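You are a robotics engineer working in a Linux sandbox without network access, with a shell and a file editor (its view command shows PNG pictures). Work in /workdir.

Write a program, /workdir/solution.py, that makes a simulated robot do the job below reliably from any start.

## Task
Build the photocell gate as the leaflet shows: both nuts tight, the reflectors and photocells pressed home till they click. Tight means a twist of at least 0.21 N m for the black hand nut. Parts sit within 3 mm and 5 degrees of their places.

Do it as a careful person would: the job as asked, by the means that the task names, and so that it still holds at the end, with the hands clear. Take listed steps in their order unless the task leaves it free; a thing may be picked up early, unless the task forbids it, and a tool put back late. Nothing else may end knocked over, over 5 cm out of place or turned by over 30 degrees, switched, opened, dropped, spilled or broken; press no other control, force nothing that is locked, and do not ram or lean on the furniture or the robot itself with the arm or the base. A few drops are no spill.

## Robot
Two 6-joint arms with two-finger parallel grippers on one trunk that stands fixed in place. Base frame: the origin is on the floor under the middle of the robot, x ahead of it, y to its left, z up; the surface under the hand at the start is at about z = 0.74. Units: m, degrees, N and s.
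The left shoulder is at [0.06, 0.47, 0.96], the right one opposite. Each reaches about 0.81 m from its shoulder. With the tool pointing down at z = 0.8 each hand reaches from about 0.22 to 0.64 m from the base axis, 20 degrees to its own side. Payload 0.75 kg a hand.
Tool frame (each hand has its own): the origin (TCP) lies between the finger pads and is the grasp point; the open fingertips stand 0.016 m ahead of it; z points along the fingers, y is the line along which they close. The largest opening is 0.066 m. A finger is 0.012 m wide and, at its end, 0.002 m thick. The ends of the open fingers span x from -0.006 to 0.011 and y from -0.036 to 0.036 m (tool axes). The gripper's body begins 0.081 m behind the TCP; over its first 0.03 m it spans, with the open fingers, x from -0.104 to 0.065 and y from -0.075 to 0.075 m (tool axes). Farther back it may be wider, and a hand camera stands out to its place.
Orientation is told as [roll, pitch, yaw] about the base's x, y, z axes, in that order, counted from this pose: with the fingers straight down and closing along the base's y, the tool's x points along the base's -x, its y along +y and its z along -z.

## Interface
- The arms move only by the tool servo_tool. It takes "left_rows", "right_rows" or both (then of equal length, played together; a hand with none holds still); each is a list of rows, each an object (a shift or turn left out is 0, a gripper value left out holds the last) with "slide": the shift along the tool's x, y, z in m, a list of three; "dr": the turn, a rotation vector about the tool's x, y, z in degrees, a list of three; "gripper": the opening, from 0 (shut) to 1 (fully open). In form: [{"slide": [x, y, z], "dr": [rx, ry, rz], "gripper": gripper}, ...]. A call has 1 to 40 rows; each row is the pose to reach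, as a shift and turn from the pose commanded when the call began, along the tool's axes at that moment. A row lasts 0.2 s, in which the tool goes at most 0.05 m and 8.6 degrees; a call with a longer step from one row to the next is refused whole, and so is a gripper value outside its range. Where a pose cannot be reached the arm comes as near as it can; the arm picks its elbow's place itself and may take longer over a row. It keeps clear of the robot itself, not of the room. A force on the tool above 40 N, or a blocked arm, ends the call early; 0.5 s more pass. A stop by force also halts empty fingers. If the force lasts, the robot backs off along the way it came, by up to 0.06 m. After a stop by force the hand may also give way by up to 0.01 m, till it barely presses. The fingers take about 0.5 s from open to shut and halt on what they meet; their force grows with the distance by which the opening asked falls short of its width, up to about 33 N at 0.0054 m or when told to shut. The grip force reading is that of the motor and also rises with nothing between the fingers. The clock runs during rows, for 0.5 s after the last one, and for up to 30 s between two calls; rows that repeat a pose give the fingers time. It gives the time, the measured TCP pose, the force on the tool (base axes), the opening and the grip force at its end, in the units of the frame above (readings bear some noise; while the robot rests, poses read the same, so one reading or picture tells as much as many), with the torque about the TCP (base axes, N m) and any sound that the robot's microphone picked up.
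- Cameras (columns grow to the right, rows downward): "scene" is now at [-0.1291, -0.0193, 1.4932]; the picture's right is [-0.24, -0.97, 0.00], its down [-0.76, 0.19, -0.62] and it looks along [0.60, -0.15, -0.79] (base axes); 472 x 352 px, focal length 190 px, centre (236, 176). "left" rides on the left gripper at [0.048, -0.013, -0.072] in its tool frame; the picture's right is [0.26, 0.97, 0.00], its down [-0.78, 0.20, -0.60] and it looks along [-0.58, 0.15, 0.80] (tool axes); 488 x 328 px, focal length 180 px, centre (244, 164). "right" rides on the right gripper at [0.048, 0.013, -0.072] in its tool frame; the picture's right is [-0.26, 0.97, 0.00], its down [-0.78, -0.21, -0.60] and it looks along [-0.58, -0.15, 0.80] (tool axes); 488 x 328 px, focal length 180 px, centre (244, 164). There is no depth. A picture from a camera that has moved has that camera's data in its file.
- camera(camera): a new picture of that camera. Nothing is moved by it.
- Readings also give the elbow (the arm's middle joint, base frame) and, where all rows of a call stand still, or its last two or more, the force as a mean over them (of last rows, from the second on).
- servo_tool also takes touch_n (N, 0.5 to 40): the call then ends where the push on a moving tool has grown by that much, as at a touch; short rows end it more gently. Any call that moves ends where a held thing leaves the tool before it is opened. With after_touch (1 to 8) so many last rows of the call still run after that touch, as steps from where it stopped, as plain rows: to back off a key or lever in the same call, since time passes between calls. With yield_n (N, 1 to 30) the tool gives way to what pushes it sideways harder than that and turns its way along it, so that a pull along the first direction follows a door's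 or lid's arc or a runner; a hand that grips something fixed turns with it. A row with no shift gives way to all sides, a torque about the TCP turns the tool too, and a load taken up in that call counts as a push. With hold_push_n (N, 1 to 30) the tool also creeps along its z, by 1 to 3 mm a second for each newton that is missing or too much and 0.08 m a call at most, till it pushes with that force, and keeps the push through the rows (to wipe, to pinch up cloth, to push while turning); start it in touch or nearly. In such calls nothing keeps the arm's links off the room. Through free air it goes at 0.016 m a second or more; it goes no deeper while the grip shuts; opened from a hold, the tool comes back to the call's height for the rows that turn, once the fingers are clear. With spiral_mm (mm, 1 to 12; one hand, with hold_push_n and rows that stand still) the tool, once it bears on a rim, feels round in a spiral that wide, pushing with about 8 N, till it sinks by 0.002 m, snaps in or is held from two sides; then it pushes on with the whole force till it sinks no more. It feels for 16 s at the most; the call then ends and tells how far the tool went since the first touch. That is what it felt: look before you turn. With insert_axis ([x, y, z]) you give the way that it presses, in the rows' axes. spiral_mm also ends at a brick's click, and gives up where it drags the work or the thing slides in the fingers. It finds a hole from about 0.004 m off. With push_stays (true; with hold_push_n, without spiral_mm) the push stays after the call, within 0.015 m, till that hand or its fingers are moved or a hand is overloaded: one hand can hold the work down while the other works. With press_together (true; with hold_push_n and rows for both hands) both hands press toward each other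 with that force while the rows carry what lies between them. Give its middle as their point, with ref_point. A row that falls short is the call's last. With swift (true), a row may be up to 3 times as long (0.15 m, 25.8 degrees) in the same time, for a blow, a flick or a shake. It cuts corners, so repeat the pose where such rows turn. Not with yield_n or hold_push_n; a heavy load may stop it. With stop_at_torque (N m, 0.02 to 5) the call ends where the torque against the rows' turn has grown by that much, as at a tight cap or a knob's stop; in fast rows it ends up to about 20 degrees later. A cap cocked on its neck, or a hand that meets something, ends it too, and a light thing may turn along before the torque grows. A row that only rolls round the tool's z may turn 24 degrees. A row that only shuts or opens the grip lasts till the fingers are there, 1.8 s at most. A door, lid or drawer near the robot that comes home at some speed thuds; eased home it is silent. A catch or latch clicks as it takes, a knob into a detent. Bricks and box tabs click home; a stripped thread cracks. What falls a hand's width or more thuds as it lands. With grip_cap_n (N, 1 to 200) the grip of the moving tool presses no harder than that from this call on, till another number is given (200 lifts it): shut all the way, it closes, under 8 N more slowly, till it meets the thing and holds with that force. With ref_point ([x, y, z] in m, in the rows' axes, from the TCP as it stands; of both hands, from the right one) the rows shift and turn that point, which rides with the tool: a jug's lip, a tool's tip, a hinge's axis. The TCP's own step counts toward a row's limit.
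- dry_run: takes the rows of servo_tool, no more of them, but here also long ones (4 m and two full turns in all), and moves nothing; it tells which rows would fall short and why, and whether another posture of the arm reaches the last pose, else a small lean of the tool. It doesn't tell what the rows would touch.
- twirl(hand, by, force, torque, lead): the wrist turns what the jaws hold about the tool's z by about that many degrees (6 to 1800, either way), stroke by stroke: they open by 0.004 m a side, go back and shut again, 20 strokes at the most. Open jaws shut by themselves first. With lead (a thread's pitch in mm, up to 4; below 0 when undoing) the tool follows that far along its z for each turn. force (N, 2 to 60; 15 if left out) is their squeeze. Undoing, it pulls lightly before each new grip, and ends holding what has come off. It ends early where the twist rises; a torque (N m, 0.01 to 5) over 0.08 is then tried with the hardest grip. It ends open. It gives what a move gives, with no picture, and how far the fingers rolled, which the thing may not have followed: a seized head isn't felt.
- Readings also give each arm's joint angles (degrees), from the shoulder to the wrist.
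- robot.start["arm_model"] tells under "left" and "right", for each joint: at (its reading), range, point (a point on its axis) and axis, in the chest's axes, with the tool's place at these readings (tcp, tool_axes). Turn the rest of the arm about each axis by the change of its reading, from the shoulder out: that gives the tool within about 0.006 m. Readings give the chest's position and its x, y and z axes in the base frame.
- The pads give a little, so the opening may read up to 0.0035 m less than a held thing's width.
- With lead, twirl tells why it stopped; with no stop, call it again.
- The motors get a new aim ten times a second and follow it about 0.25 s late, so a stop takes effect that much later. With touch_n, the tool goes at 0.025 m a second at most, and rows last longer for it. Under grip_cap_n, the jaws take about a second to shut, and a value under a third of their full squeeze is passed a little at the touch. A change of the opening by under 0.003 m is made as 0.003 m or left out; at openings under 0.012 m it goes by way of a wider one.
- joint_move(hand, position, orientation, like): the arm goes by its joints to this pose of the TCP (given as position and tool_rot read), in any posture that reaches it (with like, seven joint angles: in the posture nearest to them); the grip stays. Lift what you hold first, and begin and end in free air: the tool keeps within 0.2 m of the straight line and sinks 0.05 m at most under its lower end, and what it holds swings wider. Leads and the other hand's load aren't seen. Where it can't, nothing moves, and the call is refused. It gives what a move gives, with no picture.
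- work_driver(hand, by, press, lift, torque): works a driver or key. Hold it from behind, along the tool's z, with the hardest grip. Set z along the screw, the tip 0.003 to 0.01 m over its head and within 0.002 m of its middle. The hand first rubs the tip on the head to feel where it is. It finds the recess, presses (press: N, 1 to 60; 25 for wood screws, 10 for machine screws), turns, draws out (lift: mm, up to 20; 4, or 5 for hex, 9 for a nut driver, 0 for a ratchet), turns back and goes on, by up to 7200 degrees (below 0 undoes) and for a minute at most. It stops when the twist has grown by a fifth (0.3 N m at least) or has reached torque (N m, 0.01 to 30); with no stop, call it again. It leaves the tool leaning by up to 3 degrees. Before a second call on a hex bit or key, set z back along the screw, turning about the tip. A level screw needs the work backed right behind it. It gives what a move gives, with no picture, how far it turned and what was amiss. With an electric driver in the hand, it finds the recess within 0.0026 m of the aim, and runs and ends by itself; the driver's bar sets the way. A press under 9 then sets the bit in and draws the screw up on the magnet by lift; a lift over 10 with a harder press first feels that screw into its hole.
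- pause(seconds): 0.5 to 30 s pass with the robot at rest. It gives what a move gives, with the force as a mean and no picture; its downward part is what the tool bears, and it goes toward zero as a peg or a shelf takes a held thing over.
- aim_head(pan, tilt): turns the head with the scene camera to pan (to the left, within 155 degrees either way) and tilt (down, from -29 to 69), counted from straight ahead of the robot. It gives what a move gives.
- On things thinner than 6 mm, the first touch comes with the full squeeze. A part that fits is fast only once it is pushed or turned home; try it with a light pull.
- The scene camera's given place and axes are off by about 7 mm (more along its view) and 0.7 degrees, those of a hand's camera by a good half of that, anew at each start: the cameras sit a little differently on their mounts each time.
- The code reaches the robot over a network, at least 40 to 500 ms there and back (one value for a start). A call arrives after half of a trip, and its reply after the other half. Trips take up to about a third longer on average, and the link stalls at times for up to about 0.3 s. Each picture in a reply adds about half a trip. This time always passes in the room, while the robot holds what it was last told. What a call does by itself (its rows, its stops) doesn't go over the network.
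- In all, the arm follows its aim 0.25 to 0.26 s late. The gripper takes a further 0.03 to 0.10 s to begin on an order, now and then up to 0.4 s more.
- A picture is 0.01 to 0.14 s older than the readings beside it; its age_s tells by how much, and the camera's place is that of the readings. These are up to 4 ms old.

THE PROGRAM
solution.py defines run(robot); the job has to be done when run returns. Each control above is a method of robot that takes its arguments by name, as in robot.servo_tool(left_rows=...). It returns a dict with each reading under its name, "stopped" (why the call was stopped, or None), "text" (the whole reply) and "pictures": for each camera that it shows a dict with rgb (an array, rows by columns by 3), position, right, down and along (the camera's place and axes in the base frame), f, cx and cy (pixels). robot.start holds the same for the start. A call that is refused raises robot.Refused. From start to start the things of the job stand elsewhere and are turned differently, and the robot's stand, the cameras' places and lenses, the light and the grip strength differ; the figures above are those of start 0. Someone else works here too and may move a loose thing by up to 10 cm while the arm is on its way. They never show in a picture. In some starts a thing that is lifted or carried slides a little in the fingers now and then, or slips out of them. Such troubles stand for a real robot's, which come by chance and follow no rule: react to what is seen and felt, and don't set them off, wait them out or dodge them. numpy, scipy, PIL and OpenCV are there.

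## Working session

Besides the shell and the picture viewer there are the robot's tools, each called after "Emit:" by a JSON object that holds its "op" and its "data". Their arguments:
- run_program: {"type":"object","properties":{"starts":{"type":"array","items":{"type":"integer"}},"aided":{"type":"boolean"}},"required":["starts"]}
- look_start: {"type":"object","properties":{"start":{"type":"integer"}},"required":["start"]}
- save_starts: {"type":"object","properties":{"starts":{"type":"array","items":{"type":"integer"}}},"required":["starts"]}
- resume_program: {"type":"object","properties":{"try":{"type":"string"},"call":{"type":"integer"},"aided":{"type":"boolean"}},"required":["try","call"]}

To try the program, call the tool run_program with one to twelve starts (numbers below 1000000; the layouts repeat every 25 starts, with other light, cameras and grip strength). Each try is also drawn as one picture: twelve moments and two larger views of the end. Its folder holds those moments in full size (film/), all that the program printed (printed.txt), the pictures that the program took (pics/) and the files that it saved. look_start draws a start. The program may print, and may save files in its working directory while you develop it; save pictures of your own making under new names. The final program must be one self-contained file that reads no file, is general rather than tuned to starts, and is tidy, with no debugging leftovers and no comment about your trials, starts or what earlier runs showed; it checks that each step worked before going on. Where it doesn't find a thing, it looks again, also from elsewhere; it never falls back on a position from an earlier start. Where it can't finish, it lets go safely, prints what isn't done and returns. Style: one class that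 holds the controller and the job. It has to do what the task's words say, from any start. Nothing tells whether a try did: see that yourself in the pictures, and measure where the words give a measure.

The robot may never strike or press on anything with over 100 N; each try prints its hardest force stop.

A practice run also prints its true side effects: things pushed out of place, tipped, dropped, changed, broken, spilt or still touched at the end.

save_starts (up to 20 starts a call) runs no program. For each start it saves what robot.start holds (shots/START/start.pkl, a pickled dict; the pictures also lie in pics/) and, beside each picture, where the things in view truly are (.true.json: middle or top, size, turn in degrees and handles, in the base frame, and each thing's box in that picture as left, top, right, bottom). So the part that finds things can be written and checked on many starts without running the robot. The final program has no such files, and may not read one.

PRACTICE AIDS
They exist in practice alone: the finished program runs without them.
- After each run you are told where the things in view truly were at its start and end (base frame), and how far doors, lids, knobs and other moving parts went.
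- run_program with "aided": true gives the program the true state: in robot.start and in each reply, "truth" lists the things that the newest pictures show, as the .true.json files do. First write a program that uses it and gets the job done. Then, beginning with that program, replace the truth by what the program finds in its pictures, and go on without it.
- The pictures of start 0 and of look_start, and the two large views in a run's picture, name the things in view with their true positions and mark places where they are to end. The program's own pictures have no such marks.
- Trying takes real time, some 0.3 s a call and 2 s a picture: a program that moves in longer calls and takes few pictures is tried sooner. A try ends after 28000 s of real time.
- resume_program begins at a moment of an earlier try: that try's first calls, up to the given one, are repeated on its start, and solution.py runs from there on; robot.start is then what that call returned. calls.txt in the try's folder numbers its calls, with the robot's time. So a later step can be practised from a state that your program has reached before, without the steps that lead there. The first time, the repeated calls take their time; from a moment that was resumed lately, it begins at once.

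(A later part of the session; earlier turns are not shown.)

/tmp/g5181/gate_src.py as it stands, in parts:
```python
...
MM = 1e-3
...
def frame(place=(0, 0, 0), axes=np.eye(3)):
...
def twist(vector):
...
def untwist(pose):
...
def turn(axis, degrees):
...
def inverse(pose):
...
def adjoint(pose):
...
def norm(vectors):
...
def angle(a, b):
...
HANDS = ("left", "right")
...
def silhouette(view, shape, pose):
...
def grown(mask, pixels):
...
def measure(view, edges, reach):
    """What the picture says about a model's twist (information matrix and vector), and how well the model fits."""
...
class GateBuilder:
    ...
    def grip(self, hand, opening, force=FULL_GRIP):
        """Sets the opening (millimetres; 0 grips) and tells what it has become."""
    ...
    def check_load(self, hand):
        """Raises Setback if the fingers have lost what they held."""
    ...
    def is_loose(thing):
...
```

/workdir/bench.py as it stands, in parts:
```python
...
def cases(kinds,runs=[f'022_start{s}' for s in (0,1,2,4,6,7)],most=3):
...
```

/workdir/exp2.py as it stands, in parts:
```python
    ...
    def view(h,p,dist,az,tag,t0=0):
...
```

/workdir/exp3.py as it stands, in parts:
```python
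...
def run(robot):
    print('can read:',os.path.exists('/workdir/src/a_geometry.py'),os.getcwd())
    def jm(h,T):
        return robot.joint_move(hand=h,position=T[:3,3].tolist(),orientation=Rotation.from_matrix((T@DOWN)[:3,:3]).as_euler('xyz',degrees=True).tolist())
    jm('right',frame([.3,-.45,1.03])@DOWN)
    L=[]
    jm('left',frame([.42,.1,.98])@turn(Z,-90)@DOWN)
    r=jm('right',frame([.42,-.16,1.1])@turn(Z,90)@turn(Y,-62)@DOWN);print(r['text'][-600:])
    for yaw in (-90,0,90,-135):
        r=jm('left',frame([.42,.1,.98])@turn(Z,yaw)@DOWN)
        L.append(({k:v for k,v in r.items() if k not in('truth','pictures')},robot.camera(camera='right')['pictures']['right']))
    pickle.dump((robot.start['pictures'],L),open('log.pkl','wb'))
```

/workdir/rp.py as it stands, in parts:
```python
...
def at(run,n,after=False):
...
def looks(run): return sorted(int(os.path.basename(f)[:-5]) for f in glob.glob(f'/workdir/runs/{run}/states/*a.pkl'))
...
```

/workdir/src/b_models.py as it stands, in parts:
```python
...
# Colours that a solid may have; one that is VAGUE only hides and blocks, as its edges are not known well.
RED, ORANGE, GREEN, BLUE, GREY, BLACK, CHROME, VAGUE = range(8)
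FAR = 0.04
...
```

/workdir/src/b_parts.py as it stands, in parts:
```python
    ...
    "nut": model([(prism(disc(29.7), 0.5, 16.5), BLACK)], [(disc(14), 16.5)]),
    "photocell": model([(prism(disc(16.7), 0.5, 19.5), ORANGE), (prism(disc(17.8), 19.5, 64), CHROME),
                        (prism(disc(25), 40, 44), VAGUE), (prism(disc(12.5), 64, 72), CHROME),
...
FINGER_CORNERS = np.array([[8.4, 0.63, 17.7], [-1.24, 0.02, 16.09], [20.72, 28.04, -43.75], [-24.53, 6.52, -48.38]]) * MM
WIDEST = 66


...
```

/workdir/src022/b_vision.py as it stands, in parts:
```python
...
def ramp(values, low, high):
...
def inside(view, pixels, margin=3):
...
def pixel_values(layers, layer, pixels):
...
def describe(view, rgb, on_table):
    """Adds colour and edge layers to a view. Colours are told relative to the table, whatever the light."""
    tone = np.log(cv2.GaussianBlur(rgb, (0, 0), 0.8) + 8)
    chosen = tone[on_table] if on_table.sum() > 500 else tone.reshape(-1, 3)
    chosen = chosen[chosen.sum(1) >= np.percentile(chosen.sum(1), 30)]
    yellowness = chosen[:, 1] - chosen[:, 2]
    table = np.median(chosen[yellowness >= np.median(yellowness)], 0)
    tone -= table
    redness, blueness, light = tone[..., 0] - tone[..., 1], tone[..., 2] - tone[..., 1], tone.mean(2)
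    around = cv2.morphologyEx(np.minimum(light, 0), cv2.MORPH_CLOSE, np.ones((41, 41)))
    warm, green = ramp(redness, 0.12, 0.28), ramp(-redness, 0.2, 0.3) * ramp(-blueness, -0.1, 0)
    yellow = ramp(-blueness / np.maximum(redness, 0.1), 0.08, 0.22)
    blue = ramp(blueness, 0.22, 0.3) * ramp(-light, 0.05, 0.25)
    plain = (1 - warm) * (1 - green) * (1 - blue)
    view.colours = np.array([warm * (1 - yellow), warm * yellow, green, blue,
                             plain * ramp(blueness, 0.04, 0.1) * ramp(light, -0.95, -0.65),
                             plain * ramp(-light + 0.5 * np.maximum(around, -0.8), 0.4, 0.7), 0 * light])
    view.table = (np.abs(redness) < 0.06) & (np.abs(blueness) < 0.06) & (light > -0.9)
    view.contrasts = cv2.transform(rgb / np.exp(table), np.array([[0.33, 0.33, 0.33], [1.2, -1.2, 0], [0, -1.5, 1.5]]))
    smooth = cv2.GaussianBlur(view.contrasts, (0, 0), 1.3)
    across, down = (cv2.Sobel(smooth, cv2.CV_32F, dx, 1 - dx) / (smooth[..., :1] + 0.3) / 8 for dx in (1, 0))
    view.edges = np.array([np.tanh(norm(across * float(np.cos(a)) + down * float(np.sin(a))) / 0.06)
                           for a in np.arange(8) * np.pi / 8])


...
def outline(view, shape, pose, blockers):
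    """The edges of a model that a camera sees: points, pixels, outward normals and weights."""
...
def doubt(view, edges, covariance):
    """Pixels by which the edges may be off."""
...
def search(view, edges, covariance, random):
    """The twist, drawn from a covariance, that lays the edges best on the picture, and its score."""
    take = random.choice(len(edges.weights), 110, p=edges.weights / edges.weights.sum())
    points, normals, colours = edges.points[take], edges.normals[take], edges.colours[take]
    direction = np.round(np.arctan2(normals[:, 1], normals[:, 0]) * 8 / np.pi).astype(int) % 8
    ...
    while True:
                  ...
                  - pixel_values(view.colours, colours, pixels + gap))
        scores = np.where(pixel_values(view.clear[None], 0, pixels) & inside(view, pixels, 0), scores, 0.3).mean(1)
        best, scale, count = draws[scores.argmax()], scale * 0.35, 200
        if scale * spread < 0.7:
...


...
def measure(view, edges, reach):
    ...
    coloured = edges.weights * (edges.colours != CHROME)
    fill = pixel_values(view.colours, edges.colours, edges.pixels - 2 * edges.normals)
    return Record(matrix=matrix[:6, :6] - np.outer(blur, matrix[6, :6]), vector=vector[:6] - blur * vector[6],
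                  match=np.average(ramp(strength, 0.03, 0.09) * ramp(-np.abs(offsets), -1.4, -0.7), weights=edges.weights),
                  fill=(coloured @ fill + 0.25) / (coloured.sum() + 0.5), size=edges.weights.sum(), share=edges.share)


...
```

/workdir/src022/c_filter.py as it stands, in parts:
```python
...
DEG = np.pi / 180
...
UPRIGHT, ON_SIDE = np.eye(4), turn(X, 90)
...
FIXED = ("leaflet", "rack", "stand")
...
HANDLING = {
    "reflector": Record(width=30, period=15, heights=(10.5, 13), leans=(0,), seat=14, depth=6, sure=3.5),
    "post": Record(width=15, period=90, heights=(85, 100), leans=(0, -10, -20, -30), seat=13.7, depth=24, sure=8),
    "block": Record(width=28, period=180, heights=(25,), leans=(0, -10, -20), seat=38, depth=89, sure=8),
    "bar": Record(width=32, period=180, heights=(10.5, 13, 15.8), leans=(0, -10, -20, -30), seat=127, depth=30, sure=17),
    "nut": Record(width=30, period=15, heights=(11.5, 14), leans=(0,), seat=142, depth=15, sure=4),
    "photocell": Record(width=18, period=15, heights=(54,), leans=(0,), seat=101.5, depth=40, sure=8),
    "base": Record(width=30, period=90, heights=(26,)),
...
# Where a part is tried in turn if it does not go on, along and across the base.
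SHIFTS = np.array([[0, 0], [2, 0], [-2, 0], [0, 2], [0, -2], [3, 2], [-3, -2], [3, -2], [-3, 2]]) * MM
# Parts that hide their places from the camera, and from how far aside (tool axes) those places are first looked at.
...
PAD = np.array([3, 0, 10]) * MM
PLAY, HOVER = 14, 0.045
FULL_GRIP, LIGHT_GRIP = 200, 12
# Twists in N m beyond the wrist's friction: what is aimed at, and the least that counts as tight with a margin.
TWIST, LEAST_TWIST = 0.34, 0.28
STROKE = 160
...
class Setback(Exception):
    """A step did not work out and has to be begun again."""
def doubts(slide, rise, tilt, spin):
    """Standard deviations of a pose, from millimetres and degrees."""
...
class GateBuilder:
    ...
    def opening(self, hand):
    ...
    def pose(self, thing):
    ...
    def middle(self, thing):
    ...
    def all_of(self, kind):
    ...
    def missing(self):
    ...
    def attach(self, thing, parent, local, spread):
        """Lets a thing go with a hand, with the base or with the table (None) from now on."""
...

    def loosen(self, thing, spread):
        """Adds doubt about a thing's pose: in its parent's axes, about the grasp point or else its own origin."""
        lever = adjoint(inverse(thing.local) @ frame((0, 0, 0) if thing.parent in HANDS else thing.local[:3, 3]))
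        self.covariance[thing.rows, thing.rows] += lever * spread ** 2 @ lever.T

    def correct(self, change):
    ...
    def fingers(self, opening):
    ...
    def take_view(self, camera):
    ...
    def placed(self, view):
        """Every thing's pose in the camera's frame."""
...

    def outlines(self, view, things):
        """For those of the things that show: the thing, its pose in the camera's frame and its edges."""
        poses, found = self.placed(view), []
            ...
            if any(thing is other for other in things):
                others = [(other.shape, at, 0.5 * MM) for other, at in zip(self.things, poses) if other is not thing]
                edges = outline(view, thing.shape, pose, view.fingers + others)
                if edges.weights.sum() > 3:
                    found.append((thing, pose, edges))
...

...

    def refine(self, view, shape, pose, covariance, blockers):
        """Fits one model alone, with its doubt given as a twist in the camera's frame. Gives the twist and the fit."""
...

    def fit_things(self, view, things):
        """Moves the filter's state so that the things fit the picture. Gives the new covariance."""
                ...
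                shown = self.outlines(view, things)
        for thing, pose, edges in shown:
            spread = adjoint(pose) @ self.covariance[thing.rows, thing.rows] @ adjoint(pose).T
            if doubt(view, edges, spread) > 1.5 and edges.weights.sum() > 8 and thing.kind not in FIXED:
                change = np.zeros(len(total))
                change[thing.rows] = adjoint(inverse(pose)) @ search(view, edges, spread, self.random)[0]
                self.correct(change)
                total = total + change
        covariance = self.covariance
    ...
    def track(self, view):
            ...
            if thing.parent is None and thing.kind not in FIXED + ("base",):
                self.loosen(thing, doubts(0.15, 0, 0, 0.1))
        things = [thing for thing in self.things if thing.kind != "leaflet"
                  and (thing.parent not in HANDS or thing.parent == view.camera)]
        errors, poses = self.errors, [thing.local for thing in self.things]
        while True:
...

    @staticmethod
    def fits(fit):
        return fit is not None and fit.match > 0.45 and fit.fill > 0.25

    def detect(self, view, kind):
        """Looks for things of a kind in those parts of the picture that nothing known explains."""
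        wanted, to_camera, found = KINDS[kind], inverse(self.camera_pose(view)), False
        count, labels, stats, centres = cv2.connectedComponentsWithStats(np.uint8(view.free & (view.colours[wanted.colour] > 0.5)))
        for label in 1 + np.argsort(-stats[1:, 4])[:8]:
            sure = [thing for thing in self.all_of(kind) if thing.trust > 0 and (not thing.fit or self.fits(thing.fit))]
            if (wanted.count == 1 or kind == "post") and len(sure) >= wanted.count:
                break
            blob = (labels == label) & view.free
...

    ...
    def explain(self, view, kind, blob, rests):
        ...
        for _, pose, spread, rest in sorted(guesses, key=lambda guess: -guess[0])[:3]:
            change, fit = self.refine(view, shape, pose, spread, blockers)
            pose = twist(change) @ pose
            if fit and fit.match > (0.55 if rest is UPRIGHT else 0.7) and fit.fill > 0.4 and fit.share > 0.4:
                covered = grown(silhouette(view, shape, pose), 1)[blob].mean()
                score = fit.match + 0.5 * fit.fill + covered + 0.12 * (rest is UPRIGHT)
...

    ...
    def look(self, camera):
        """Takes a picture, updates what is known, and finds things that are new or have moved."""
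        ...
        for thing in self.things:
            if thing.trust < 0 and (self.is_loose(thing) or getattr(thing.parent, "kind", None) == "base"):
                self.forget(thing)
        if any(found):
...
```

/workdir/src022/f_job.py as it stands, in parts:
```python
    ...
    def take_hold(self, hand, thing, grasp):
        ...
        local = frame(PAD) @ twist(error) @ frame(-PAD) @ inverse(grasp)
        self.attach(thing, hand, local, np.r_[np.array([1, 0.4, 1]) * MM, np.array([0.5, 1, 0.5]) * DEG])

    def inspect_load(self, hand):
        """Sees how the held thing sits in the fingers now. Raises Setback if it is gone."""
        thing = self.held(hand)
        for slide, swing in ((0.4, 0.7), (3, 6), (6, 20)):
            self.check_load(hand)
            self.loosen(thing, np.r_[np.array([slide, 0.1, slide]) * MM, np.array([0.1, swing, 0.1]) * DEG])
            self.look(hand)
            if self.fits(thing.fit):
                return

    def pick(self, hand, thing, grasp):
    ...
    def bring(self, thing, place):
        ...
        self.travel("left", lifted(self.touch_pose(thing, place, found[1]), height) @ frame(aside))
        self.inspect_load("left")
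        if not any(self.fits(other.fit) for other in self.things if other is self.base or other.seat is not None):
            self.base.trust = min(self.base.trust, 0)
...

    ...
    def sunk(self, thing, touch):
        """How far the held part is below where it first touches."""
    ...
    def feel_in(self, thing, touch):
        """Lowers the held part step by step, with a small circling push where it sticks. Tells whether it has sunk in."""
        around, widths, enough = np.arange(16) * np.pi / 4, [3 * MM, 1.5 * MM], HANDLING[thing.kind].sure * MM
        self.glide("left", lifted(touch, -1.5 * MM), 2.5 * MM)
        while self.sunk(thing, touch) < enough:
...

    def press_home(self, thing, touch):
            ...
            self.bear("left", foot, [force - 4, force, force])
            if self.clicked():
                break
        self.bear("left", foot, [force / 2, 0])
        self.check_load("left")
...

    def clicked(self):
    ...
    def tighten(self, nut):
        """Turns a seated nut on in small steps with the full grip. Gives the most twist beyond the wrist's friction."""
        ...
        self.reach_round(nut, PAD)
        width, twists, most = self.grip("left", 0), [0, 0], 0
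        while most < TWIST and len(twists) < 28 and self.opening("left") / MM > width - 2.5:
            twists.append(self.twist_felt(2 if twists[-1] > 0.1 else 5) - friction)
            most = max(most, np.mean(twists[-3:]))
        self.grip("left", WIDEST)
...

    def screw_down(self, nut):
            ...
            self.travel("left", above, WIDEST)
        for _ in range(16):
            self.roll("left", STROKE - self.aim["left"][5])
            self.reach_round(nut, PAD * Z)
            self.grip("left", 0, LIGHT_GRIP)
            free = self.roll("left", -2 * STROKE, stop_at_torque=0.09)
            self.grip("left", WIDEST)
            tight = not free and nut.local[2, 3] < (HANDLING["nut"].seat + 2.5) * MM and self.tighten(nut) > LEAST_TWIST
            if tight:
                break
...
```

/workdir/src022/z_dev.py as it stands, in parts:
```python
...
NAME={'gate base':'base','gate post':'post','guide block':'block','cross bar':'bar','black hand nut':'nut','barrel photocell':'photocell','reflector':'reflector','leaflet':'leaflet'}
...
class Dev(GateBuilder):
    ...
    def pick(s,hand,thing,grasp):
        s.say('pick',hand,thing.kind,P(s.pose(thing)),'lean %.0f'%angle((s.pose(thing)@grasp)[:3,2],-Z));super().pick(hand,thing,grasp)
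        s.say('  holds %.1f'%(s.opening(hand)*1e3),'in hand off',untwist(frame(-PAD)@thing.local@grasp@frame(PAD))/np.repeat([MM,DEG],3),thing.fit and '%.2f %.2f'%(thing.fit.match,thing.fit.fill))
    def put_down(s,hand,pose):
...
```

```bash
cd /workdir; grep -h "slipped\|Setback" runs/022_start*/printed.txt | sort | uniq -c | sort -rn; python3 - <<'E'
def sub(p,a,b,n=1):
    s=open(p).read();assert s.count(a)>=1,(p,a);open(p,'w').write(s.replace(a,b) if n==0 else s.replace(a,b,n))
V='src/b_vision.py';F='src/c_filter.py';J='src/f_job.py'
sub(V,'''        scores = np.where(pixel_values(view.clear[None], 0, pixels) & inside(view, pixels, 0), scores, 0.3).mean(1)
''','''        clear = pixel_values(view.clear[None], 0, pixels) | (points[:, 2] < FINGERTIP_RANGE)
        scores = np.where(clear & inside(view, pixels, 0), scores, 0.3).mean(1)
''')
sub('src/b_parts.py','WIDEST = 66\n','WIDEST, FINGERTIP_RANGE = 66, 0.11\n')
sub(V,'''    fill = pixel_values(view.colours, edges.colours, edges.pixels - 2 * edges.normals)
''','''    fill = pixel_values(view.colours, edges.colours, edges.pixels - 2 * edges.normals)
    unknown = 0.5 + 0.12 * (edges.weights.sum() - coloured.sum())
''')
sub(V,"fill=(coloured @ fill + 0.25) / (coloured.sum() + 0.5), size","fill=(coloured @ fill + unknown / 2) / (coloured.sum() + unknown), size")
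sub(F,'''        """For those of the things that show: the thing, its pose in the camera's frame and its edges."""''','''        """For those of the things that show: the thing, its pose in the camera's frame and its edges."""''')
sub(F,'''                others = [(other.shape, at, 0.5 * MM) for other, at in zip(self.things, poses) if other is not thing]
                edges = outline(view, thing.shape, pose, view.fingers + others)
''','''                edges = outline(view, thing.shape, pose, self.blockers(view, thing, poses))
''')
sub(F,'''    def outlines(self, view, things):''','''    def blockers(self, view, thing, poses):
        return view.fingers + [(other.shape, at, 0.5 * MM) for other, at in zip(self.things, poses) if other is not thing]

    def outlines(self, view, things):''')
sub(F,'''            spread = adjoint(pose) @ self.covariance[thing.rows, thing.rows] @ adjoint(pose).T
            if doubt(view, edges, spread) > 1.5 and edges.weights.sum() > 8 and thing.kind not in FIXED:
                change = np.zeros(len(total))
                change[thing.rows] = adjoint(inverse(pose)) @ search(view, edges, spread, self.random)[0]
''','''            spread = adjoint(pose) @ self.covariance[thing.rows, thing.rows] @ adjoint(pose).T
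            unsure = doubt(view, edges, spread) > 1.5 and edges.weights.sum() > 8 and thing.kind not in FIXED
            if unsure or thing.parent == view.camera:
                change = np.zeros(len(total))
                change[thing.rows] = self.locate(view, thing, pose)
''')
sub(F,'''    def fit_things(self, view, things):''','''    def locate(self, view, thing, pose):
        """The twist of a thing that lays it best on the picture. A held one may have slid, which adds to its doubt."""
        held, lever, blockers = thing.parent == view.camera, adjoint(pose), self.blockers(view, thing, self.placed(view))
        best = Record(score=-np.inf, change=np.zeros(6), match=0, spread=self.covariance[thing.rows, thing.rows])
        for odds, slip in SLIPS if held else [(0, np.zeros(6))]:
            spread = self.covariance[thing.rows, thing.rows] + self.slack(thing, slip)
            covariance = lever @ spread @ lever.T + 1e-12 * np.eye(6)
            for _ in range((12 if held else 3) * (best.match < 0.8)):
                change, fit = self.refine(view, thing.shape, pose, covariance, blockers)
                if fit:
                    score = fit.size * (fit.match + 0.3 * fit.fill - 0.5) - 0.2 * change @ np.linalg.solve(covariance, change) - odds
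                    if score > best.score:
                        best = Record(score=score, change=change, match=fit.match, spread=spread)
        self.covariance[thing.rows, thing.rows] = best.spread
        return adjoint(inverse(pose)) @ best.change

    def fit_things(self, view, things):''')
sub(F,'''    def loosen(self, thing, spread):
        """Adds doubt about a thing's pose: in its parent's axes, about the grasp point or else its own origin."""
        lever = adjoint(inverse(thing.local) @ frame((0, 0, 0) if thing.parent in HANDS else thing.local[:3, 3]))
        self.covariance[thing.rows, thing.rows] += lever * spread ** 2 @ lever.T
''','''    @staticmethod
    def slack(thing, spread):
        """A thing's covariance for doubts in its parent's axes, about the finger pads or else its own origin."""
        lever = adjoint(inverse(thing.local) @ frame(PAD if thing.parent in HANDS else thing.local[:3, 3]))
        return lever * spread ** 2 @ lever.T

    def loosen(self, thing, spread):
        self.covariance[thing.rows, thing.rows] += self.slack(thing, spread)
''')
sub(F,'''PLAY, HOVER = 14, 0.045
''','''# How a thing may sit in the fingers after a grip, and how it may slide there later, with the odds against that.
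GRIP_DOUBT = np.array([1.2 * MM, 0.4 * MM, 1.5 * MM, 1.2 * DEG, 1.5 * DEG, 0.6 * DEG])
SLIPS = [(odds, np.array([slide * MM, 0.1 * MM, slide * MM, roll * DEG, swing * DEG, 0.1 * DEG]))
         for odds, slide, roll, swing in ((0, 0.4, 0.3, 0.7), (5, 3, 1, 5), (10, 8, 1.5, 22))]
PLAY, HOVER = 14, 0.045
''')
sub(F,'heights=(54,)','heights=(57,)')
sub(F,'''SHIFTS = np.array([[0, 0], [2, 0], [-2, 0], [0, 2], [0, -2], [3, 2], [-3, -2], [3, -2], [-3, 2]]) * MM''',
'''SHIFTS = [0.85 * MM * np.sqrt(k) * np.array([np.cos(2.4 * k), np.sin(2.4 * k)]) for k in (0, 0, *range(2, 16))]''')
sub(F,'''            sure = [thing for thing in self.all_of(kind) if thing.trust > 0 and (not thing.fit or self.fits(thing.fit))]
            if (wanted.count == 1 or kind == "post") and len(sure) >= wanted.count:
''','''            sure = [thing for thing in self.all_of(kind) if thing.seat is not None or thing.parent in HANDS
                    or (wanted.count == 1 or kind == "post") and thing.trust > 0 and (not thing.fit or self.fits(thing.fit))]
            if len(sure) >= wanted.count:
''')
sub(F,'''            if thing.trust < 0 and (self.is_loose(thing) or getattr(thing.parent, "kind", None) == "base"):
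''','''            refuted = thing.trust < 0 or thing.trust == 0 and thing.kind not in self.missing()
            if refuted and (self.is_loose(thing) or getattr(thing.parent, "kind", None) == "base"):
''')
sub(J,"np.r_[np.array([1, 0.4, 1]) * MM, np.array([0.5, 1, 0.5]) * DEG])","GRIP_DOUBT)")
sub(J,'''        """Sees how the held thing sits in the fingers now. Raises Setback if it is gone."""
        thing = self.held(hand)
        for slide, swing in ((0.4, 0.7), (3, 6), (6, 20)):
            self.check_load(hand)
            self.loosen(thing, np.r_[np.array([slide, 0.1, slide]) * MM, np.array([0.1, swing, 0.1]) * DEG])
            self.look(hand)
            if self.fits(thing.fit):
                return
''','''        """Looks how the held thing sits in the fingers now, and tells whether that was seen. Raises Setback if it is gone."""
        for _ in range(2):
            self.check_load(hand)
            self.look(hand)
            if self.fits(self.held(hand).fit):
                return True
        return False
''')
sub(J,'''            self.inspect_load("left")
            touch = frame(shift)''','''            if not self.inspect_load("left"):
                raise Setback(f"it is not clear how the {thing.kind} sits in the fingers")
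            touch = frame(shift)''')
sub(J,'''        around, widths, enough = np.arange(16) * np.pi / 4, [3 * MM, 1.5 * MM], HANDLING[thing.kind].sure * MM
''','''        around, enough = np.arange(16) * np.pi / 4, HANDLING[thing.kind].sure * MM
        # A photocell would swing in the fingers under such a push.
        widths = [] if thing.kind == "photocell" else [4 * MM, 2 * MM]
''')
sub(J,'''            if self.clicked():
                break
''','''            if self.clicked() or self.sunk(thing, touch) > depth + 0.015:
                break
''')
sub(J,'''        width, twists, most = self.grip("left", 0), [0, 0], 0
        while most < TWIST and len(twists) < 28 and self.opening("left") / MM > width - 2.5:
''','''        self.grip("left", 0)
        twists, most = [0, 0], 0
        while most < TWIST and len(twists) < 28 and self.opening("left") / MM > HANDLING["nut"].width - 4.5:
''')
sub(J,'''        for _ in range(16):
            self.roll("left", STROKE''','''        stops = 0
        for _ in range(16):
            self.roll("left", STROKE''')
sub(J,'''            free = self.roll("left", -2 * STROKE, stop_at_torque=0.09)
''','''            stops = 0 if self.roll("left", -2 * STROKE, stop_at_torque=0.09) else stops + 1
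''')
sub(J,'''            tight = not free and nut.local[2, 3] < (HANDLING["nut"].seat + 2.5) * MM and self.tighten(nut) > LEAST_TWIST
''','''            seated = stops and nut.local[2, 3] / MM < HANDLING["nut"].seat + 1 + 1.5 * stops
            tight = seated and self.tighten(nut) > LEAST_TWIST
''')
E
cat > b2.py <<'E'
# sequential in-hand tracking with the new code on logged looks
from bench import *
ims={};res={}
for run in sys.argv[1:]:
    carry=None
    for n in looks(run):
        g=at(run,n);h=g.held(g.cam) if g.cam!='scene' else None
        if not h: carry=None;continue
        if carry is None: g.attach(h,g.cam,h.local,GRIP_DOUBT)
        else: g.attach(h,g.cam,carry[0],np.zeros(6));g.covariance[h.rows,h.rows]=carry[1]
        a=h.local;t0=time.time();v=g.look(g.cam);carry=(h.local,g.covariance[h.rows,h.rows].copy());dt=time.time()-t0
        d=untwist(frame(-PAD)@h.local@inverse(a)@frame(PAD))/np.repeat([MM,DEG],3);T=min([x for x in g.truth if NAME[x['name']]==h.kind],key=lambda x:norm(g.middle(h)-x['centre']))
        res.setdefault(h.kind,[]).append((h.fit.match if h.fit else 0,dt))
        if not h.fit or h.fit.match<.68 or norm(d[:3])>3 or norm(d[3:])>4: print(run[-1],n,h.kind,h.fit and '%.2f %.2f'%(h.fit.match,h.fit.fill),d.round(1),'tilt %.0f true %d'%(angle(g.pose(h)[:3,2],Z),T['tilt']),((g.middle(h)-T['centre'])[2]*1e3).round(1))
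for k,r in res.items(): print(k,len(r),np.percentile(np.array(r)[:,0],[0,10,50]),'time',np.mean(np.array(r)[:,1]).round(2))
E
export OMP_NUM_THREADS=1 OPENBLAS_NUM_THREADS=1; python3 b2.py 022_start0 022_start2 022_start6 > /tmp/a1.txt 2>&1 & python3 b2.py 022_start1 022_start4 022_start7 > /tmp/a2.txt 2>&1; wait; cat /tmp/a1.txt /tmp/a2.txt | sed 's/  */ /g; s/\[ /[/g; s/ \]/]/g'
```

```text
     12 Setback: the photocell is not where it was
     12 Setback: the nut is not where it was
     10 Setback: the fingers did not close well on the photocell
      3 Setback: the photocell does not go on
      1 Setback: the reflector is not where it was
      1 Setback: the nut does not get tight
      1 Setback: the base slipped out of the fingers
2 670 photocell 0.78 0.68 [-0.5 -0.2 12.4 0.4 -0.9 0.] tilt 0 true 1 1.6
2 687 photocell 0.80 0.40 [0.1 0.1 -2. -1.4 -6.1 -0.] tilt 6 true 6 0.9
2 702 photocell 0.34 0.86 [-0. -0. 0. 0. 0. 0.] tilt 13 true 73 -15.8
2 717 photocell 0.63 0.14 [-0. -0. 0. 0. 0. 0.] tilt 13 true 96 -25.0
2 731 photocell 0.63 0.14 [-0. -0. 0. 0. 0. 0.] tilt 11 true 95 -24.1
2 745 photocell 0.60 0.13 [-0. -0. 0. 0. 0. 0.] tilt 10 true 93 -24.3
2 760 photocell 0.38 0.64 [-0. -0. 0. 0. 0. 0.] tilt 10 true 97 -25.6
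2 776 photocell 0.34 0.57 [-0. -0. 0. 0. 0. 0.] tilt 10 true 97 -24.9
2 777 photocell 0.29 0.56 [-0. -0. 0. 0. 0. 0.] tilt 10 true 97 -24.8
2 781 photocell 0.31 0.58 [-0. -0. 0. 0. 0. 0.] tilt 9 true 96 -24.3
2 800 photocell 0.57 0.15 [-0. -0. 0. 0. 0. 0.] tilt 8 true 96 -25.2
2 801 photocell 0.55 0.13 [-0. -0. 0. 0. 0. 0.] tilt 8 true 96 -25.2
2 802 photocell 0.29 0.62 [-0. -0. 0. 0. 0. 0.] tilt 8 true 96 -25.2
2 819 photocell 0.42 0.56 [-0. -0. 0. 0. 0. 0.] tilt 8 true 96 -25.4
2 820 photocell 0.40 0.66 [-0. -0. 0. 0. 0. 0.] tilt 8 true 96 -25.4
2 821 photocell 0.35 0.61 [-0. -0. 0. 0. 0. 0.] tilt 8 true 96 -25.4
6 355 bar 0.91 0.94 [4.1 0. -1.5 -0.6 -1.1 0.] tilt 1 true 0 -0.3
6 684 photocell 0.44 0.70 [-0. -0. -0. 0. 0. 0.] tilt 20 true 90 -10.6
6 697 photocell 0.52 0.75 [7.8 0.1 21.7 -2.7 29.6 0.2] tilt 50 true 90 -27.1
6 703 photocell 0.50 0.76 [-0.7 0. 0.8 -0.1 1.1 -0.] tilt 52 true 91 -27.5
6 718 photocell 0.51 0.72 [-0.2 0.1 0.1 -0.3 0.7 0.] tilt 52 true 100 -31.9
6 733 photocell 0.52 0.74 [-0.6 0.3 -0.5 0.3 1. -0.1] tilt 53 true 101 -30.3
6 748 photocell 0.54 0.75 [0.4 0.4 0.7 0.4 -0.2 -0.1] tilt 53 true 101 -30.9
6 763 photocell 0.57 0.72 [-0.1 0.2 0.4 -0. -0.3 -0.] tilt 53 true 101 -32.0
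6 777 photocell 0.57 0.82 [8.6 -0.1 7.9 0.1 6.5 0.] tilt 60 true 101 -33.4
6 795 photocell 0.58 0.82 [-0. 0. -0.2 0.1 0.5 -0.] tilt 60 true 101 -33.2
reflector 43 [0.88 0.91 0.97] time 0.34
post 29 [0.84 0.87 0.9] time 0.29
block 19 [0.83 0.85 0.88] time 0.28
bar 11 [0.85 0.86 0.88] time 0.3
nut 28 [0.75 0.8 0.84] time 0.36
photocell 103 [0.29 0.51 0.77] time 0.88
1 426 bar 0.91 0.97 [0.1 0. 4.4 -0.2 -0. -0.1] tilt 1 true 0 0.7
1 724 photocell 0.66 0.25 [0. -0. -0. 0. 0. 0.] tilt 0 true 0 0.4
1 725 photocell 0.67 0.25 [0. -0. -0. 0. 0. 0.] tilt 0 true 1 0.4
1 726 photocell 0.66 0.27 [0.1 -0.1 1. -0.3 0.4 0.] tilt 0 true 1 -0.7
1 728 photocell 0.65 0.21 [0. -0. -0. 0. 0. 0.] tilt 0 true 1 -0.5
1 729 photocell 0.65 0.21 [0. -0. -0. 0. 0. 0.] tilt 0 true 1 -0.5
1 730 photocell 0.66 0.22 [0. -0. -0. 0. 0. 0.] tilt 0 true 1 -0.5
1 798 photocell 0.66 0.18 [-0. 0. 0. 0. 0. 0.] tilt 1 true 1 0.0
1 799 photocell 0.67 0.20 [-0. 0. 0. 0. 0. 0.] tilt 1 true 1 -0.1
1 800 photocell 0.67 0.20 [-0. 0. 0. 0. 0. 0.] tilt 2 true 1 -0.2
1 802 photocell 0.66 0.17 [-0. 0. 0. 0. 0. 0.] tilt 1 true 1 -0.2
4 717 photocell 0.50 0.84 [0.2 -0. 22.5 -1. 35.7 0.4] tilt 42 true 48 -20.2
4 718 photocell 0.57 0.82 [-0. -0. 0.2 -0.2 0.5 0.] tilt 42 true 48 -20.3
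4 721 photocell 0.72 0.85 [-8.3 0. -12.8 0.6 10.3 -0.] tilt 47 true 42 -5.4
4 735 photocell 0.48 0.89 [6. 0. -3.4 -1.8 11. 0.1] tilt 59 true 79 -8.6
4 752 photocell 0.54 0.90 [-6.2 -0.1 3. 1.9 24.4 -0.2] tilt 84 true 80 -5.1
4 770 photocell 0.86 0.89 [0.4 0.1 -5.6 1.4 -4.9 -0.4] tilt 79 true 80 -0.7
reflector 46 [0.9 0.94 0.97] time 0.26
post 18 [0.79 0.8 0.9] time 0.37
block 18 [0.76 0.78 0.87] time 0.34
bar 11 [0.8 0.81 0.86] time 0.35
nut 30 [0.76 0.77 0.84] time 0.43
photocell 74 [0.48 0.66 0.84] time 0.49
```

```bash
cd /workdir; python3 - <<'E'
def sub(p,a,b,n=1):
    s=open(p).read();assert s.count(a)>=1,(p,a);open(p,'w').write(s.replace(a,b) if n==0 else s.replace(a,b,n))
F='src/c_filter.py';s=open(F).read()
a=s.index('    def refine(self');b=s.index('    def fit_things(self')
s=s[:a]+'''    def refine(self, view, shape, pose, covariance, blockers, tries=1):
        """Fits one model alone, with its doubt given as a twist in the camera's frame. Gives the best fit, if any."""
        first, fits = outline(view, shape, pose, blockers), []
        for _ in range(tries if first.weights.sum() > 3 else 0):
            change = search(view, first, covariance, self.random)[0]
            for reach in (3, 2, 2):
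                edges = outline(view, shape, twist(change) @ pose, blockers)
                if edges.weights.sum() < 3:
                    break
                fit = measure(view, edges, reach)
                pull = np.linalg.solve(np.eye(6) + fit.matrix @ covariance, fit.vector + fit.matrix @ change)
                change = covariance @ pull
            else:
                fit.pose, fit.score = twist(change) @ pose, fit.size * (fit.match + 0.3 * fit.fill - 0.5) - 0.2 * pull @ change
                fits.append(fit)
        return max(fits, key=lambda fit: fit.score, default=None)

    def follow_load(self, view, thing):
        """Finds how the held thing sits in the fingers. The farther it has slid, the more doubt is left."""
        blockers, to_camera, found = self.blockers(view, thing, self.placed(view)), inverse(self.eye[view.camera]), []
        for odds, swing, slip in SLIPS:
            if not any(fit.match > 0.8 - 0.01 * odds for _, fit, _ in found):
                pose = to_camera @ frame(PAD) @ turn(Y, swing) @ frame(-PAD) @ thing.local
                spread = self.covariance[thing.rows, thing.rows] + self.slack(thing, slip)
                fit = self.refine(view, thing.shape, pose, adjoint(pose) @ spread @ adjoint(pose).T, blockers, 10)
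                found += [(fit.score - odds, fit, spread)] if self.fits(fit) else []
        if found:
            _, fit, self.covariance[thing.rows, thing.rows] = max(found, key=lambda item: item[0])
            thing.local = self.eye[view.camera] @ fit.pose

'''+s[b:]
open(F,'w').write(s)
sub(F,'''            unsure = doubt(view, edges, spread) > 1.5 and edges.weights.sum() > 8 and thing.kind not in FIXED
            if unsure or thing.parent == view.camera:
                change = np.zeros(len(total))
                change[thing.rows] = self.locate(view, thing, pose)
''','''            unsure = doubt(view, edges, spread) > 1.5 and edges.weights.sum() > 8 and thing.kind not in FIXED
            fit = unsure and self.refine(view, thing.shape, pose, spread, self.blockers(view, thing, self.placed(view)), 3)
            if fit:
                change = np.zeros(len(total))
                change[thing.rows] = untwist(inverse(pose) @ fit.pose)
''')
sub(F,'''        for thing, pose, edges in shown:
            spread''','''        for thing, pose, edges in (item for item in shown if item[0].parent != view.camera):
            spread''')
sub(F,'''                self.loosen(thing, doubts(0.15, 0, 0, 0.1))
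''','''                self.loosen(thing, doubts(0.15, 0, 0, 0.1))
            elif thing.parent == view.camera:
                self.follow_load(view, thing)
''')
sub(F,'''            change, fit = self.refine(view, shape, pose, spread, blockers)
            pose = twist(change) @ pose
            if fit and fit.match > (0.55 if rest is UPRIGHT else 0.7) and fit.fill > 0.4 and fit.share > 0.4:
                covered = grown(silhouette(view, shape, pose), 1)[blob].mean()''','''            fit = self.refine(view, shape, pose, spread, blockers)
            if fit and fit.match > (0.55 if rest is UPRIGHT else 0.7) and fit.fill > 0.4 and fit.share > 0.4:
                pose = fit.pose
                covered = grown(silhouette(view, shape, pose), 1)[blob].mean()''')
sub(F,'''SLIPS = [(odds, np.array([slide * MM, 0.1 * MM, slide * MM, roll * DEG, swing * DEG, 0.1 * DEG]))
         for odds, slide, roll, swing in ((0, 0.4, 0.3, 0.7), (5, 3, 1, 5), (10, 8, 1.5, 22))]''',
'''SLIPS = [(odds, swing, np.array([slide * MM, 0.1 * MM, slide * MM, roll * DEG, sway * DEG, 0.1 * DEG]))
         for odds, swing, slide, roll, sway in [(0, 0, 0.4, 0.3, 0.7), (5, 0, 3, 1, 5), (10, 0, 8, 1.5, 12)]
         + [(16, swing, 6, 1.5, 12) for swing in (-30, 30, -60, 60, -90, 90)]]''')
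E
cat > col.py <<'E'
from rp import *
for s in (0,1,2,4,6,7):
    run=f'022_start{s}';out={}
    for n in looks(run)[::2]:
        g=at(run,n,True);c=[t for t in g.things if t.kind in('photocell','reflector') and t.fit and t.fit.match>.62 and t.fit.size>25]
        if not c or g.cam=='scene': continue
        v=g.take_view(g.cam);rgb=g.robot.pic['rgb'].astype(np.float32);tone=np.log(cv2.GaussianBlur(rgb,(0,0),.8)+8)
        table=np.log(np.median(rgb[...,0]/(v.contrasts@np.linalg.inv([[0.33,0.33,0.33],[1.2,-1.2,0],[0,-1.5,1.5]]).T+1e-9)[...,0])),
        T=np.log(np.nanmedian((rgb/(v.contrasts@np.linalg.inv([[0.33,0.33,0.33],[1.2,-1.2,0],[0,-1.5,1.5]]).T+1e-9)).reshape(-1,3),0));tone-=T
        for t,pose,e in g.outlines(v,c):
            k=e.colours<2
            if k.sum()<5: continue
            px=(e.pixels-2.5*e.normals)[k].round().astype(int);x=tone[px[:,1],px[:,0]];r=x[:,0]-x[:,1];b=x[:,2]-x[:,1]
            out.setdefault((g.cam,t.kind,t.parent==g.cam),[]).append((np.median(r),np.median(-b/np.maximum(r,.1))))
    for k,o in sorted(out.items()): o=np.array(o);print(s,k,len(o),'red',np.percentile(o[:,0],[10,50,90]),'yellow',np.percentile(o[:,1],[10,50,90]))
E
export OMP_NUM_THREADS=1 OPENBLAS_NUM_THREADS=1; python3 col.py 2>&1 | grep -v Warn
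```

```text
0 ('left', 'photocell', False) 21 red [0.19 0.61 0.64] yellow [0.35 0.51 0.53]
0 ('left', 'photocell', True) 6 red [0.3  0.33 0.41] yellow [0.03 0.22 0.35]
0 ('left', 'reflector', False) 59 red [0.92 1.18 1.25] yellow [-0.26 -0.21 -0.17]
0 ('left', 'reflector', True) 6 red [0.8  1.04 1.21] yellow [-0.26 -0.25 -0.1 ]
0 ('right', 'photocell', False) 14 red [0.17 0.47 0.6 ] yellow [0.23 0.33 0.45]
0 ('right', 'photocell', True) 2 red [0.4  0.4  0.41] yellow [0.28 0.33 0.39]
0 ('right', 'reflector', False) 5 red [1.02 1.05 1.26] yellow [-0.13 -0.11 -0.05]
0 ('right', 'reflector', True) 2 red [0.73 0.8  0.87] yellow [-0.08 -0.07 -0.06]
1 ('left', 'photocell', False) 19 red [0.26 0.51 0.57] yellow [0.26 0.42 0.45]
1 ('left', 'reflector', False) 28 red [0.79 1.04 1.2 ] yellow [-0.28 -0.25 -0.18]
1 ('left', 'reflector', True) 4 red [0.91 1.04 1.05] yellow [-0.27 -0.25 -0.14]
1 ('right', 'photocell', False) 12 red [0.3  0.68 0.69] yellow [0.28 0.44 0.45]
1 ('right', 'photocell', True) 2 red [0.32 0.37 0.41] yellow [0.3  0.3  0.31]
1 ('right', 'reflector', False) 5 red [0.83 0.95 1.14] yellow [-0.17 -0.15 -0.12]
1 ('right', 'reflector', True) 3 red [0.74 0.81 0.88] yellow [-0.13 -0.12 -0.11]
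2 ('left', 'photocell', False) 29 red [0.34 0.58 0.63] yellow [0.37 0.47 0.5 ]
2 ('left', 'photocell', True) 9 red [0.28 0.39 0.48] yellow [0.03 0.16 0.34]
2 ('left', 'reflector', False) 24 red [0.78 0.97 1.19] yellow [-0.26 -0.22 -0.15]
2 ('left', 'reflector', True) 5 red [0.71 1.   1.03] yellow [-0.27 -0.21 -0.08]
2 ('right', 'photocell', False) 7 red [0.22 0.45 0.56] yellow [0.3  0.39 0.41]
2 ('right', 'photocell', True) 2 red [0.35 0.37 0.38] yellow [0.4 0.4 0.4]
2 ('right', 'reflector', False) 6 red [0.97 1.15 1.23] yellow [-0.2  -0.13 -0.1 ]
2 ('right', 'reflector', True) 2 red [0.72 0.75 0.77] yellow [-0.11 -0.1  -0.1 ]
4 ('left', 'photocell', False) 23 red [0.31 0.65 0.68] yellow [0.31 0.45 0.51]
4 ('left', 'photocell', True) 7 red [0.26 0.33 0.51] yellow [-0.15 -0.1   0.37]
4 ('left', 'reflector', False) 36 red [0.92 1.05 1.22] yellow [-0.28 -0.23 -0.18]
4 ('left', 'reflector', True) 5 red [0.85 1.06 1.1 ] yellow [-0.32 -0.28 -0.2 ]
4 ('right', 'photocell', False) 14 red [0.28 0.57 0.66] yellow [0.19 0.38 0.49]
4 ('right', 'photocell', True) 3 red [0.43 0.5  0.53] yellow [0.29 0.31 0.34]
4 ('right', 'reflector', False) 8 red [0.96 1.02 1.22] yellow [-0.25 -0.21 -0.18]
4 ('right', 'reflector', True) 3 red [0.73 0.76 0.77] yellow [-0.17 -0.16 -0.15]
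6 ('left', 'photocell', False) 30 red [0.35 0.62 0.67] yellow [0.26 0.46 0.5 ]
6 ('left', 'photocell', True) 6 red [0.12 0.2  0.47] yellow [-0.58 -0.18  0.4 ]
6 ('left', 'reflector', False) 21 red [0.74 1.16 1.3 ] yellow [-0.27 -0.23 -0.15]
6 ('left', 'reflector', True) 6 red [0.87 0.99 1.15] yellow [-0.27 -0.19 -0.13]
6 ('right', 'photocell', False) 10 red [0.27 0.47 0.62] yellow [0.28 0.3  0.45]
6 ('right', 'photocell', True) 3 red [0.38 0.51 0.52] yellow [0.27 0.29 0.36]
6 ('right', 'reflector', False) 3 red [0.85 0.88 0.92] yellow [-0.16 -0.15 -0.11]
6 ('right', 'reflector', True) 2 red [0.72 0.82 0.91] yellow [-0.14 -0.13 -0.11]
7 ('left', 'photocell', False) 17 red [0.28 0.66 0.69] yellow [0.32 0.46 0.51]
7 ('left', 'photocell', True) 7 red [0.22 0.3  0.35] yellow [-0.3  -0.06 -0.  ]
7 ('left', 'reflector', False) 34 red [0.83 1.07 1.23] yellow [-0.28 -0.23 -0.19]
7 ('left', 'reflector', True) 4 red [0.83 0.94 0.98] yellow [-0.32 -0.28 -0.19]
7 ('right', 'photocell', False) 22 red [0.04 0.39 0.65] yellow [-0.38  0.32  0.48]
7 ('right', 'photocell', True) 3 red [0.12 0.17 0.53] yellow [-0.32 -0.16  0.32]
7 ('right', 'reflector', False) 6 red [0.9  1.   1.16] yellow [-0.2  -0.18 -0.13]
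7 ('right', 'reflector', True) 3 red [0.68 0.71 0.74] yellow [-0.15 -0.15 -0.15]
```

```bash
cd /workdir; cat > ed.py <<'E'
A='src/a_geometry.py';M='src/b_models.py';PA='src/b_parts.py';V='src/b_vision.py';F='src/c_filter.py';D='src/d_motion.py';PL='src/e_plan.py';J='src/f_job.py';ZD='src/z_dev.py'
def sub(p,a,b,n=1):
    s=open(p).read();assert s.count(a)>=1,(p,a);assert n==0 or s.count(a)==1,('several',p,a);open(p,'w').write(s.replace(a,b))
def between(p,a,b,new):
    s=open(p).read();i=s.index(a);j=s.index(b,i+1) if b else len(s);open(p,'w').write(s[:i]+new+s[j:])
E
python3 - <<'E'
from ed import *
sub(M,'RED, ORANGE, GREEN, BLUE, GREY, BLACK, CHROME, VAGUE = range(8)','RED, ORANGE, ORANGE_OR_PINK, GREEN, BLUE, GREY, BLACK, CHROME, VAGUE = range(9)')
sub(PA,'0.5, 19.5), ORANGE)','0.5, 19.5), ORANGE_OR_PINK)')
sub(V,'np.array([warm * (1 - yellow), warm * yellow, green, blue,','np.array([warm * (1 - yellow), warm * yellow, warm * np.maximum(yellow, ramp(-redness, -0.7, -0.5)), green, blue,')
E
export OMP_NUM_THREADS=1 OPENBLAS_NUM_THREADS=1; python3 b2.py 022_start0 022_start2 022_start6 > /tmp/a1.txt 2>&1 & python3 b2.py 022_start1 022_start4 022_start7 > /tmp/a2.txt 2>&1; wait; cat /tmp/a1.txt /tmp/a2.txt | sed 's/  */ /g; s/\[ /[/g; s/ \]/]/g'
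```

```text
0 64 reflector 0.99 0.99 [-2.1 0.1 -2.1 -0.4 -3. 0.1] tilt 2 true 1 0.0
2 670 photocell 0.80 0.66 [-1.1 -0. 13.4 0.5 -0.6 0.] tilt 0 true 1 0.6
2 675 photocell 0.67 0.63 [0.3 -0.3 0.6 1.8 4.9 -0.1] tilt 2 true 4 -1.6
2 681 photocell 0.67 0.65 [-0.5 -0.1 -0.9 -1.1 -1.5 -0.1] tilt 1 true 5 -2.8
2 687 photocell 0.81 0.66 [0.3 0.1 -2.2 -1.5 -6.1 -0.] tilt 6 true 6 1.1
2 702 photocell 0.91 0.90 [-6.9 -0.3 -6.9 -0.2 56.4 0.1] tilt 69 true 73 0.4
2 717 photocell 0.91 0.90 [-0.1 0.1 -3.6 0.2 23.6 -0.1] tilt 93 true 96 -0.7
6 355 bar 0.91 0.94 [4.2 0. -1.5 -0.9 -1.1 0.] tilt 1 true 0 -0.3
6 684 photocell 0.52 0.78 [4.4 0.2 11.3 -1.6 35.7 0.2] tilt 56 true 90 -14.7
6 697 photocell 0.90 0.88 [-12. -0.1 -7.3 0.9 35.1 -0.4] tilt 91 true 90 -1.2
6 718 photocell 0.90 0.85 [0.8 -0. -2. -0.2 9.9 -0.1] tilt 101 true 100 -1.7
6 875 photocell 0.91 0.85 [1.9 0.2 0. -0.5 -4.1 0.2] tilt 86 true 84 -1.3
reflector 43 [0.89 0.91 0.97] time 0.29
post 29 [0.84 0.87 0.91] time 0.27
block 19 [0.83 0.85 0.88] time 0.25
bar 11 [0.84 0.85 0.88] time 0.26
nut 28 [0.75 0.79 0.83] time 0.26
photocell 103 [0.52 0.74 0.8] time 0.33
1 426 bar 0.92 0.97 [0. 0. 4.5 -0.4 -0.1 -0.1] tilt 1 true 0 0.7
1 724 photocell 0.67 0.63 [0.1 -0.1 1.2 -0.2 0.4 -0.] tilt 0 true 0 -0.7
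1 725 photocell 0.67 0.64 [-0.2 -0. 0.2 0. 0.1 -0.1] tilt 0 true 1 -1.0
1 726 photocell 0.68 0.64 [-0. 0. 0.1 -0. 0. 0.] tilt 0 true 1 -1.2
1 728 photocell 0.63 0.58 [0.1 0. -0.5 -0.2 -0. 0.] tilt 0 true 1 -0.5
1 729 photocell 0.65 0.59 [0.1 0. -0.3 -0.1 -0.1 0.] tilt 0 true 1 -0.2
1 730 photocell 0.67 0.60 [0.1 -0. -0.2 -0. -0. 0.] tilt 0 true 1 -0.1
1 798 photocell 0.66 0.64 [-0.1 -0. 0.4 0.3 0.4 -0.] tilt 1 true 1 -0.3
1 799 photocell 0.67 0.64 [-0.2 -0. 0.2 0. 0.1 -0.] tilt 1 true 1 -0.6
1 800 photocell 0.66 0.64 [0. 0. 0. -0.1 -0. -0.1] tilt 1 true 1 -0.7
1 802 photocell 0.67 0.63 [0.1 -0. -0.2 0. -0.1 -0.] tilt 1 true 1 -0.5
1 803 photocell 0.67 0.63 [0.1 -0. -0.1 0. -0. -0.1] tilt 1 true 1 -0.5
1 804 photocell 0.68 0.62 [-0. 0. -0. -0. -0. -0.1] tilt 1 true 1 -0.4
4 717 photocell 0.72 0.87 [0.1 -0.2 2.1 -0.2 38.8 0.1] tilt 45 true 48 0.5
4 735 photocell 0.85 0.88 [-1.9 0.2 -0.3 0.4 39.8 -0.2] tilt 79 true 79 0.3
4 845 photocell 0.85 0.90 [0.1 0.1 -0.6 0.6 -4.2 -0.4] tilt 86 true 86 -0.6
7 80 reflector 0.97 0.99 [-0.8 -0.1 -0.7 -0.8 -4.1 -0.1] tilt 4 true 0 0.3
reflector 46 [0.93 0.95 0.97] time 0.24
post 18 [0.78 0.79 0.9] time 0.27
block 18 [0.75 0.78 0.87] time 0.22
bar 11 [0.8 0.81 0.86] time 0.28
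nut 30 [0.76 0.78 0.84] time 0.23
photocell 74 [0.63 0.67 0.84] time 0.37
```

```bash
cd /workdir; cat > b3.py <<'E'
from bench import *
rows=[]
for kind in sys.argv[1:]:
  ims=[]
  for c in [c for c in cases([kind],['022_start0','022_start4','022_start7'],2) if c.g.cam=='left'][1::3][:4]:
    g,t=c.g,c.t;g.attach(t,g.cam,t.local,GRIP_DOUBT);v=g.look(g.cam);pose=inverse(g.eye[g.cam])@t.local
    im=cv2.resize((255*(g.robot.pic['rgb'][...,::-1]/255.)**.55).astype(np.uint8),None,fx=5,fy=5,interpolation=cv2.INTER_CUBIC)
    for u in outline(v,t.shape,pose,v.fingers).pixels: cv2.circle(im,tuple(int(round(((a+.5)*5-.5)*16)) for a in u),16,(255,255,0),-1,cv2.LINE_AA,4)
    ims.append(im[::-1,::-1][780:1280,960:1460])
  rows.append(np.hstack(ims+[0*ims[0]]*(4-len(ims))))
cv2.imwrite('/tmp/m.png',np.vstack(rows))
E
export OMP_NUM_THREADS=1 OPENBLAS_NUM_THREADS=1; python3 b3.py reflector nut block
```

```text
(no output)
```

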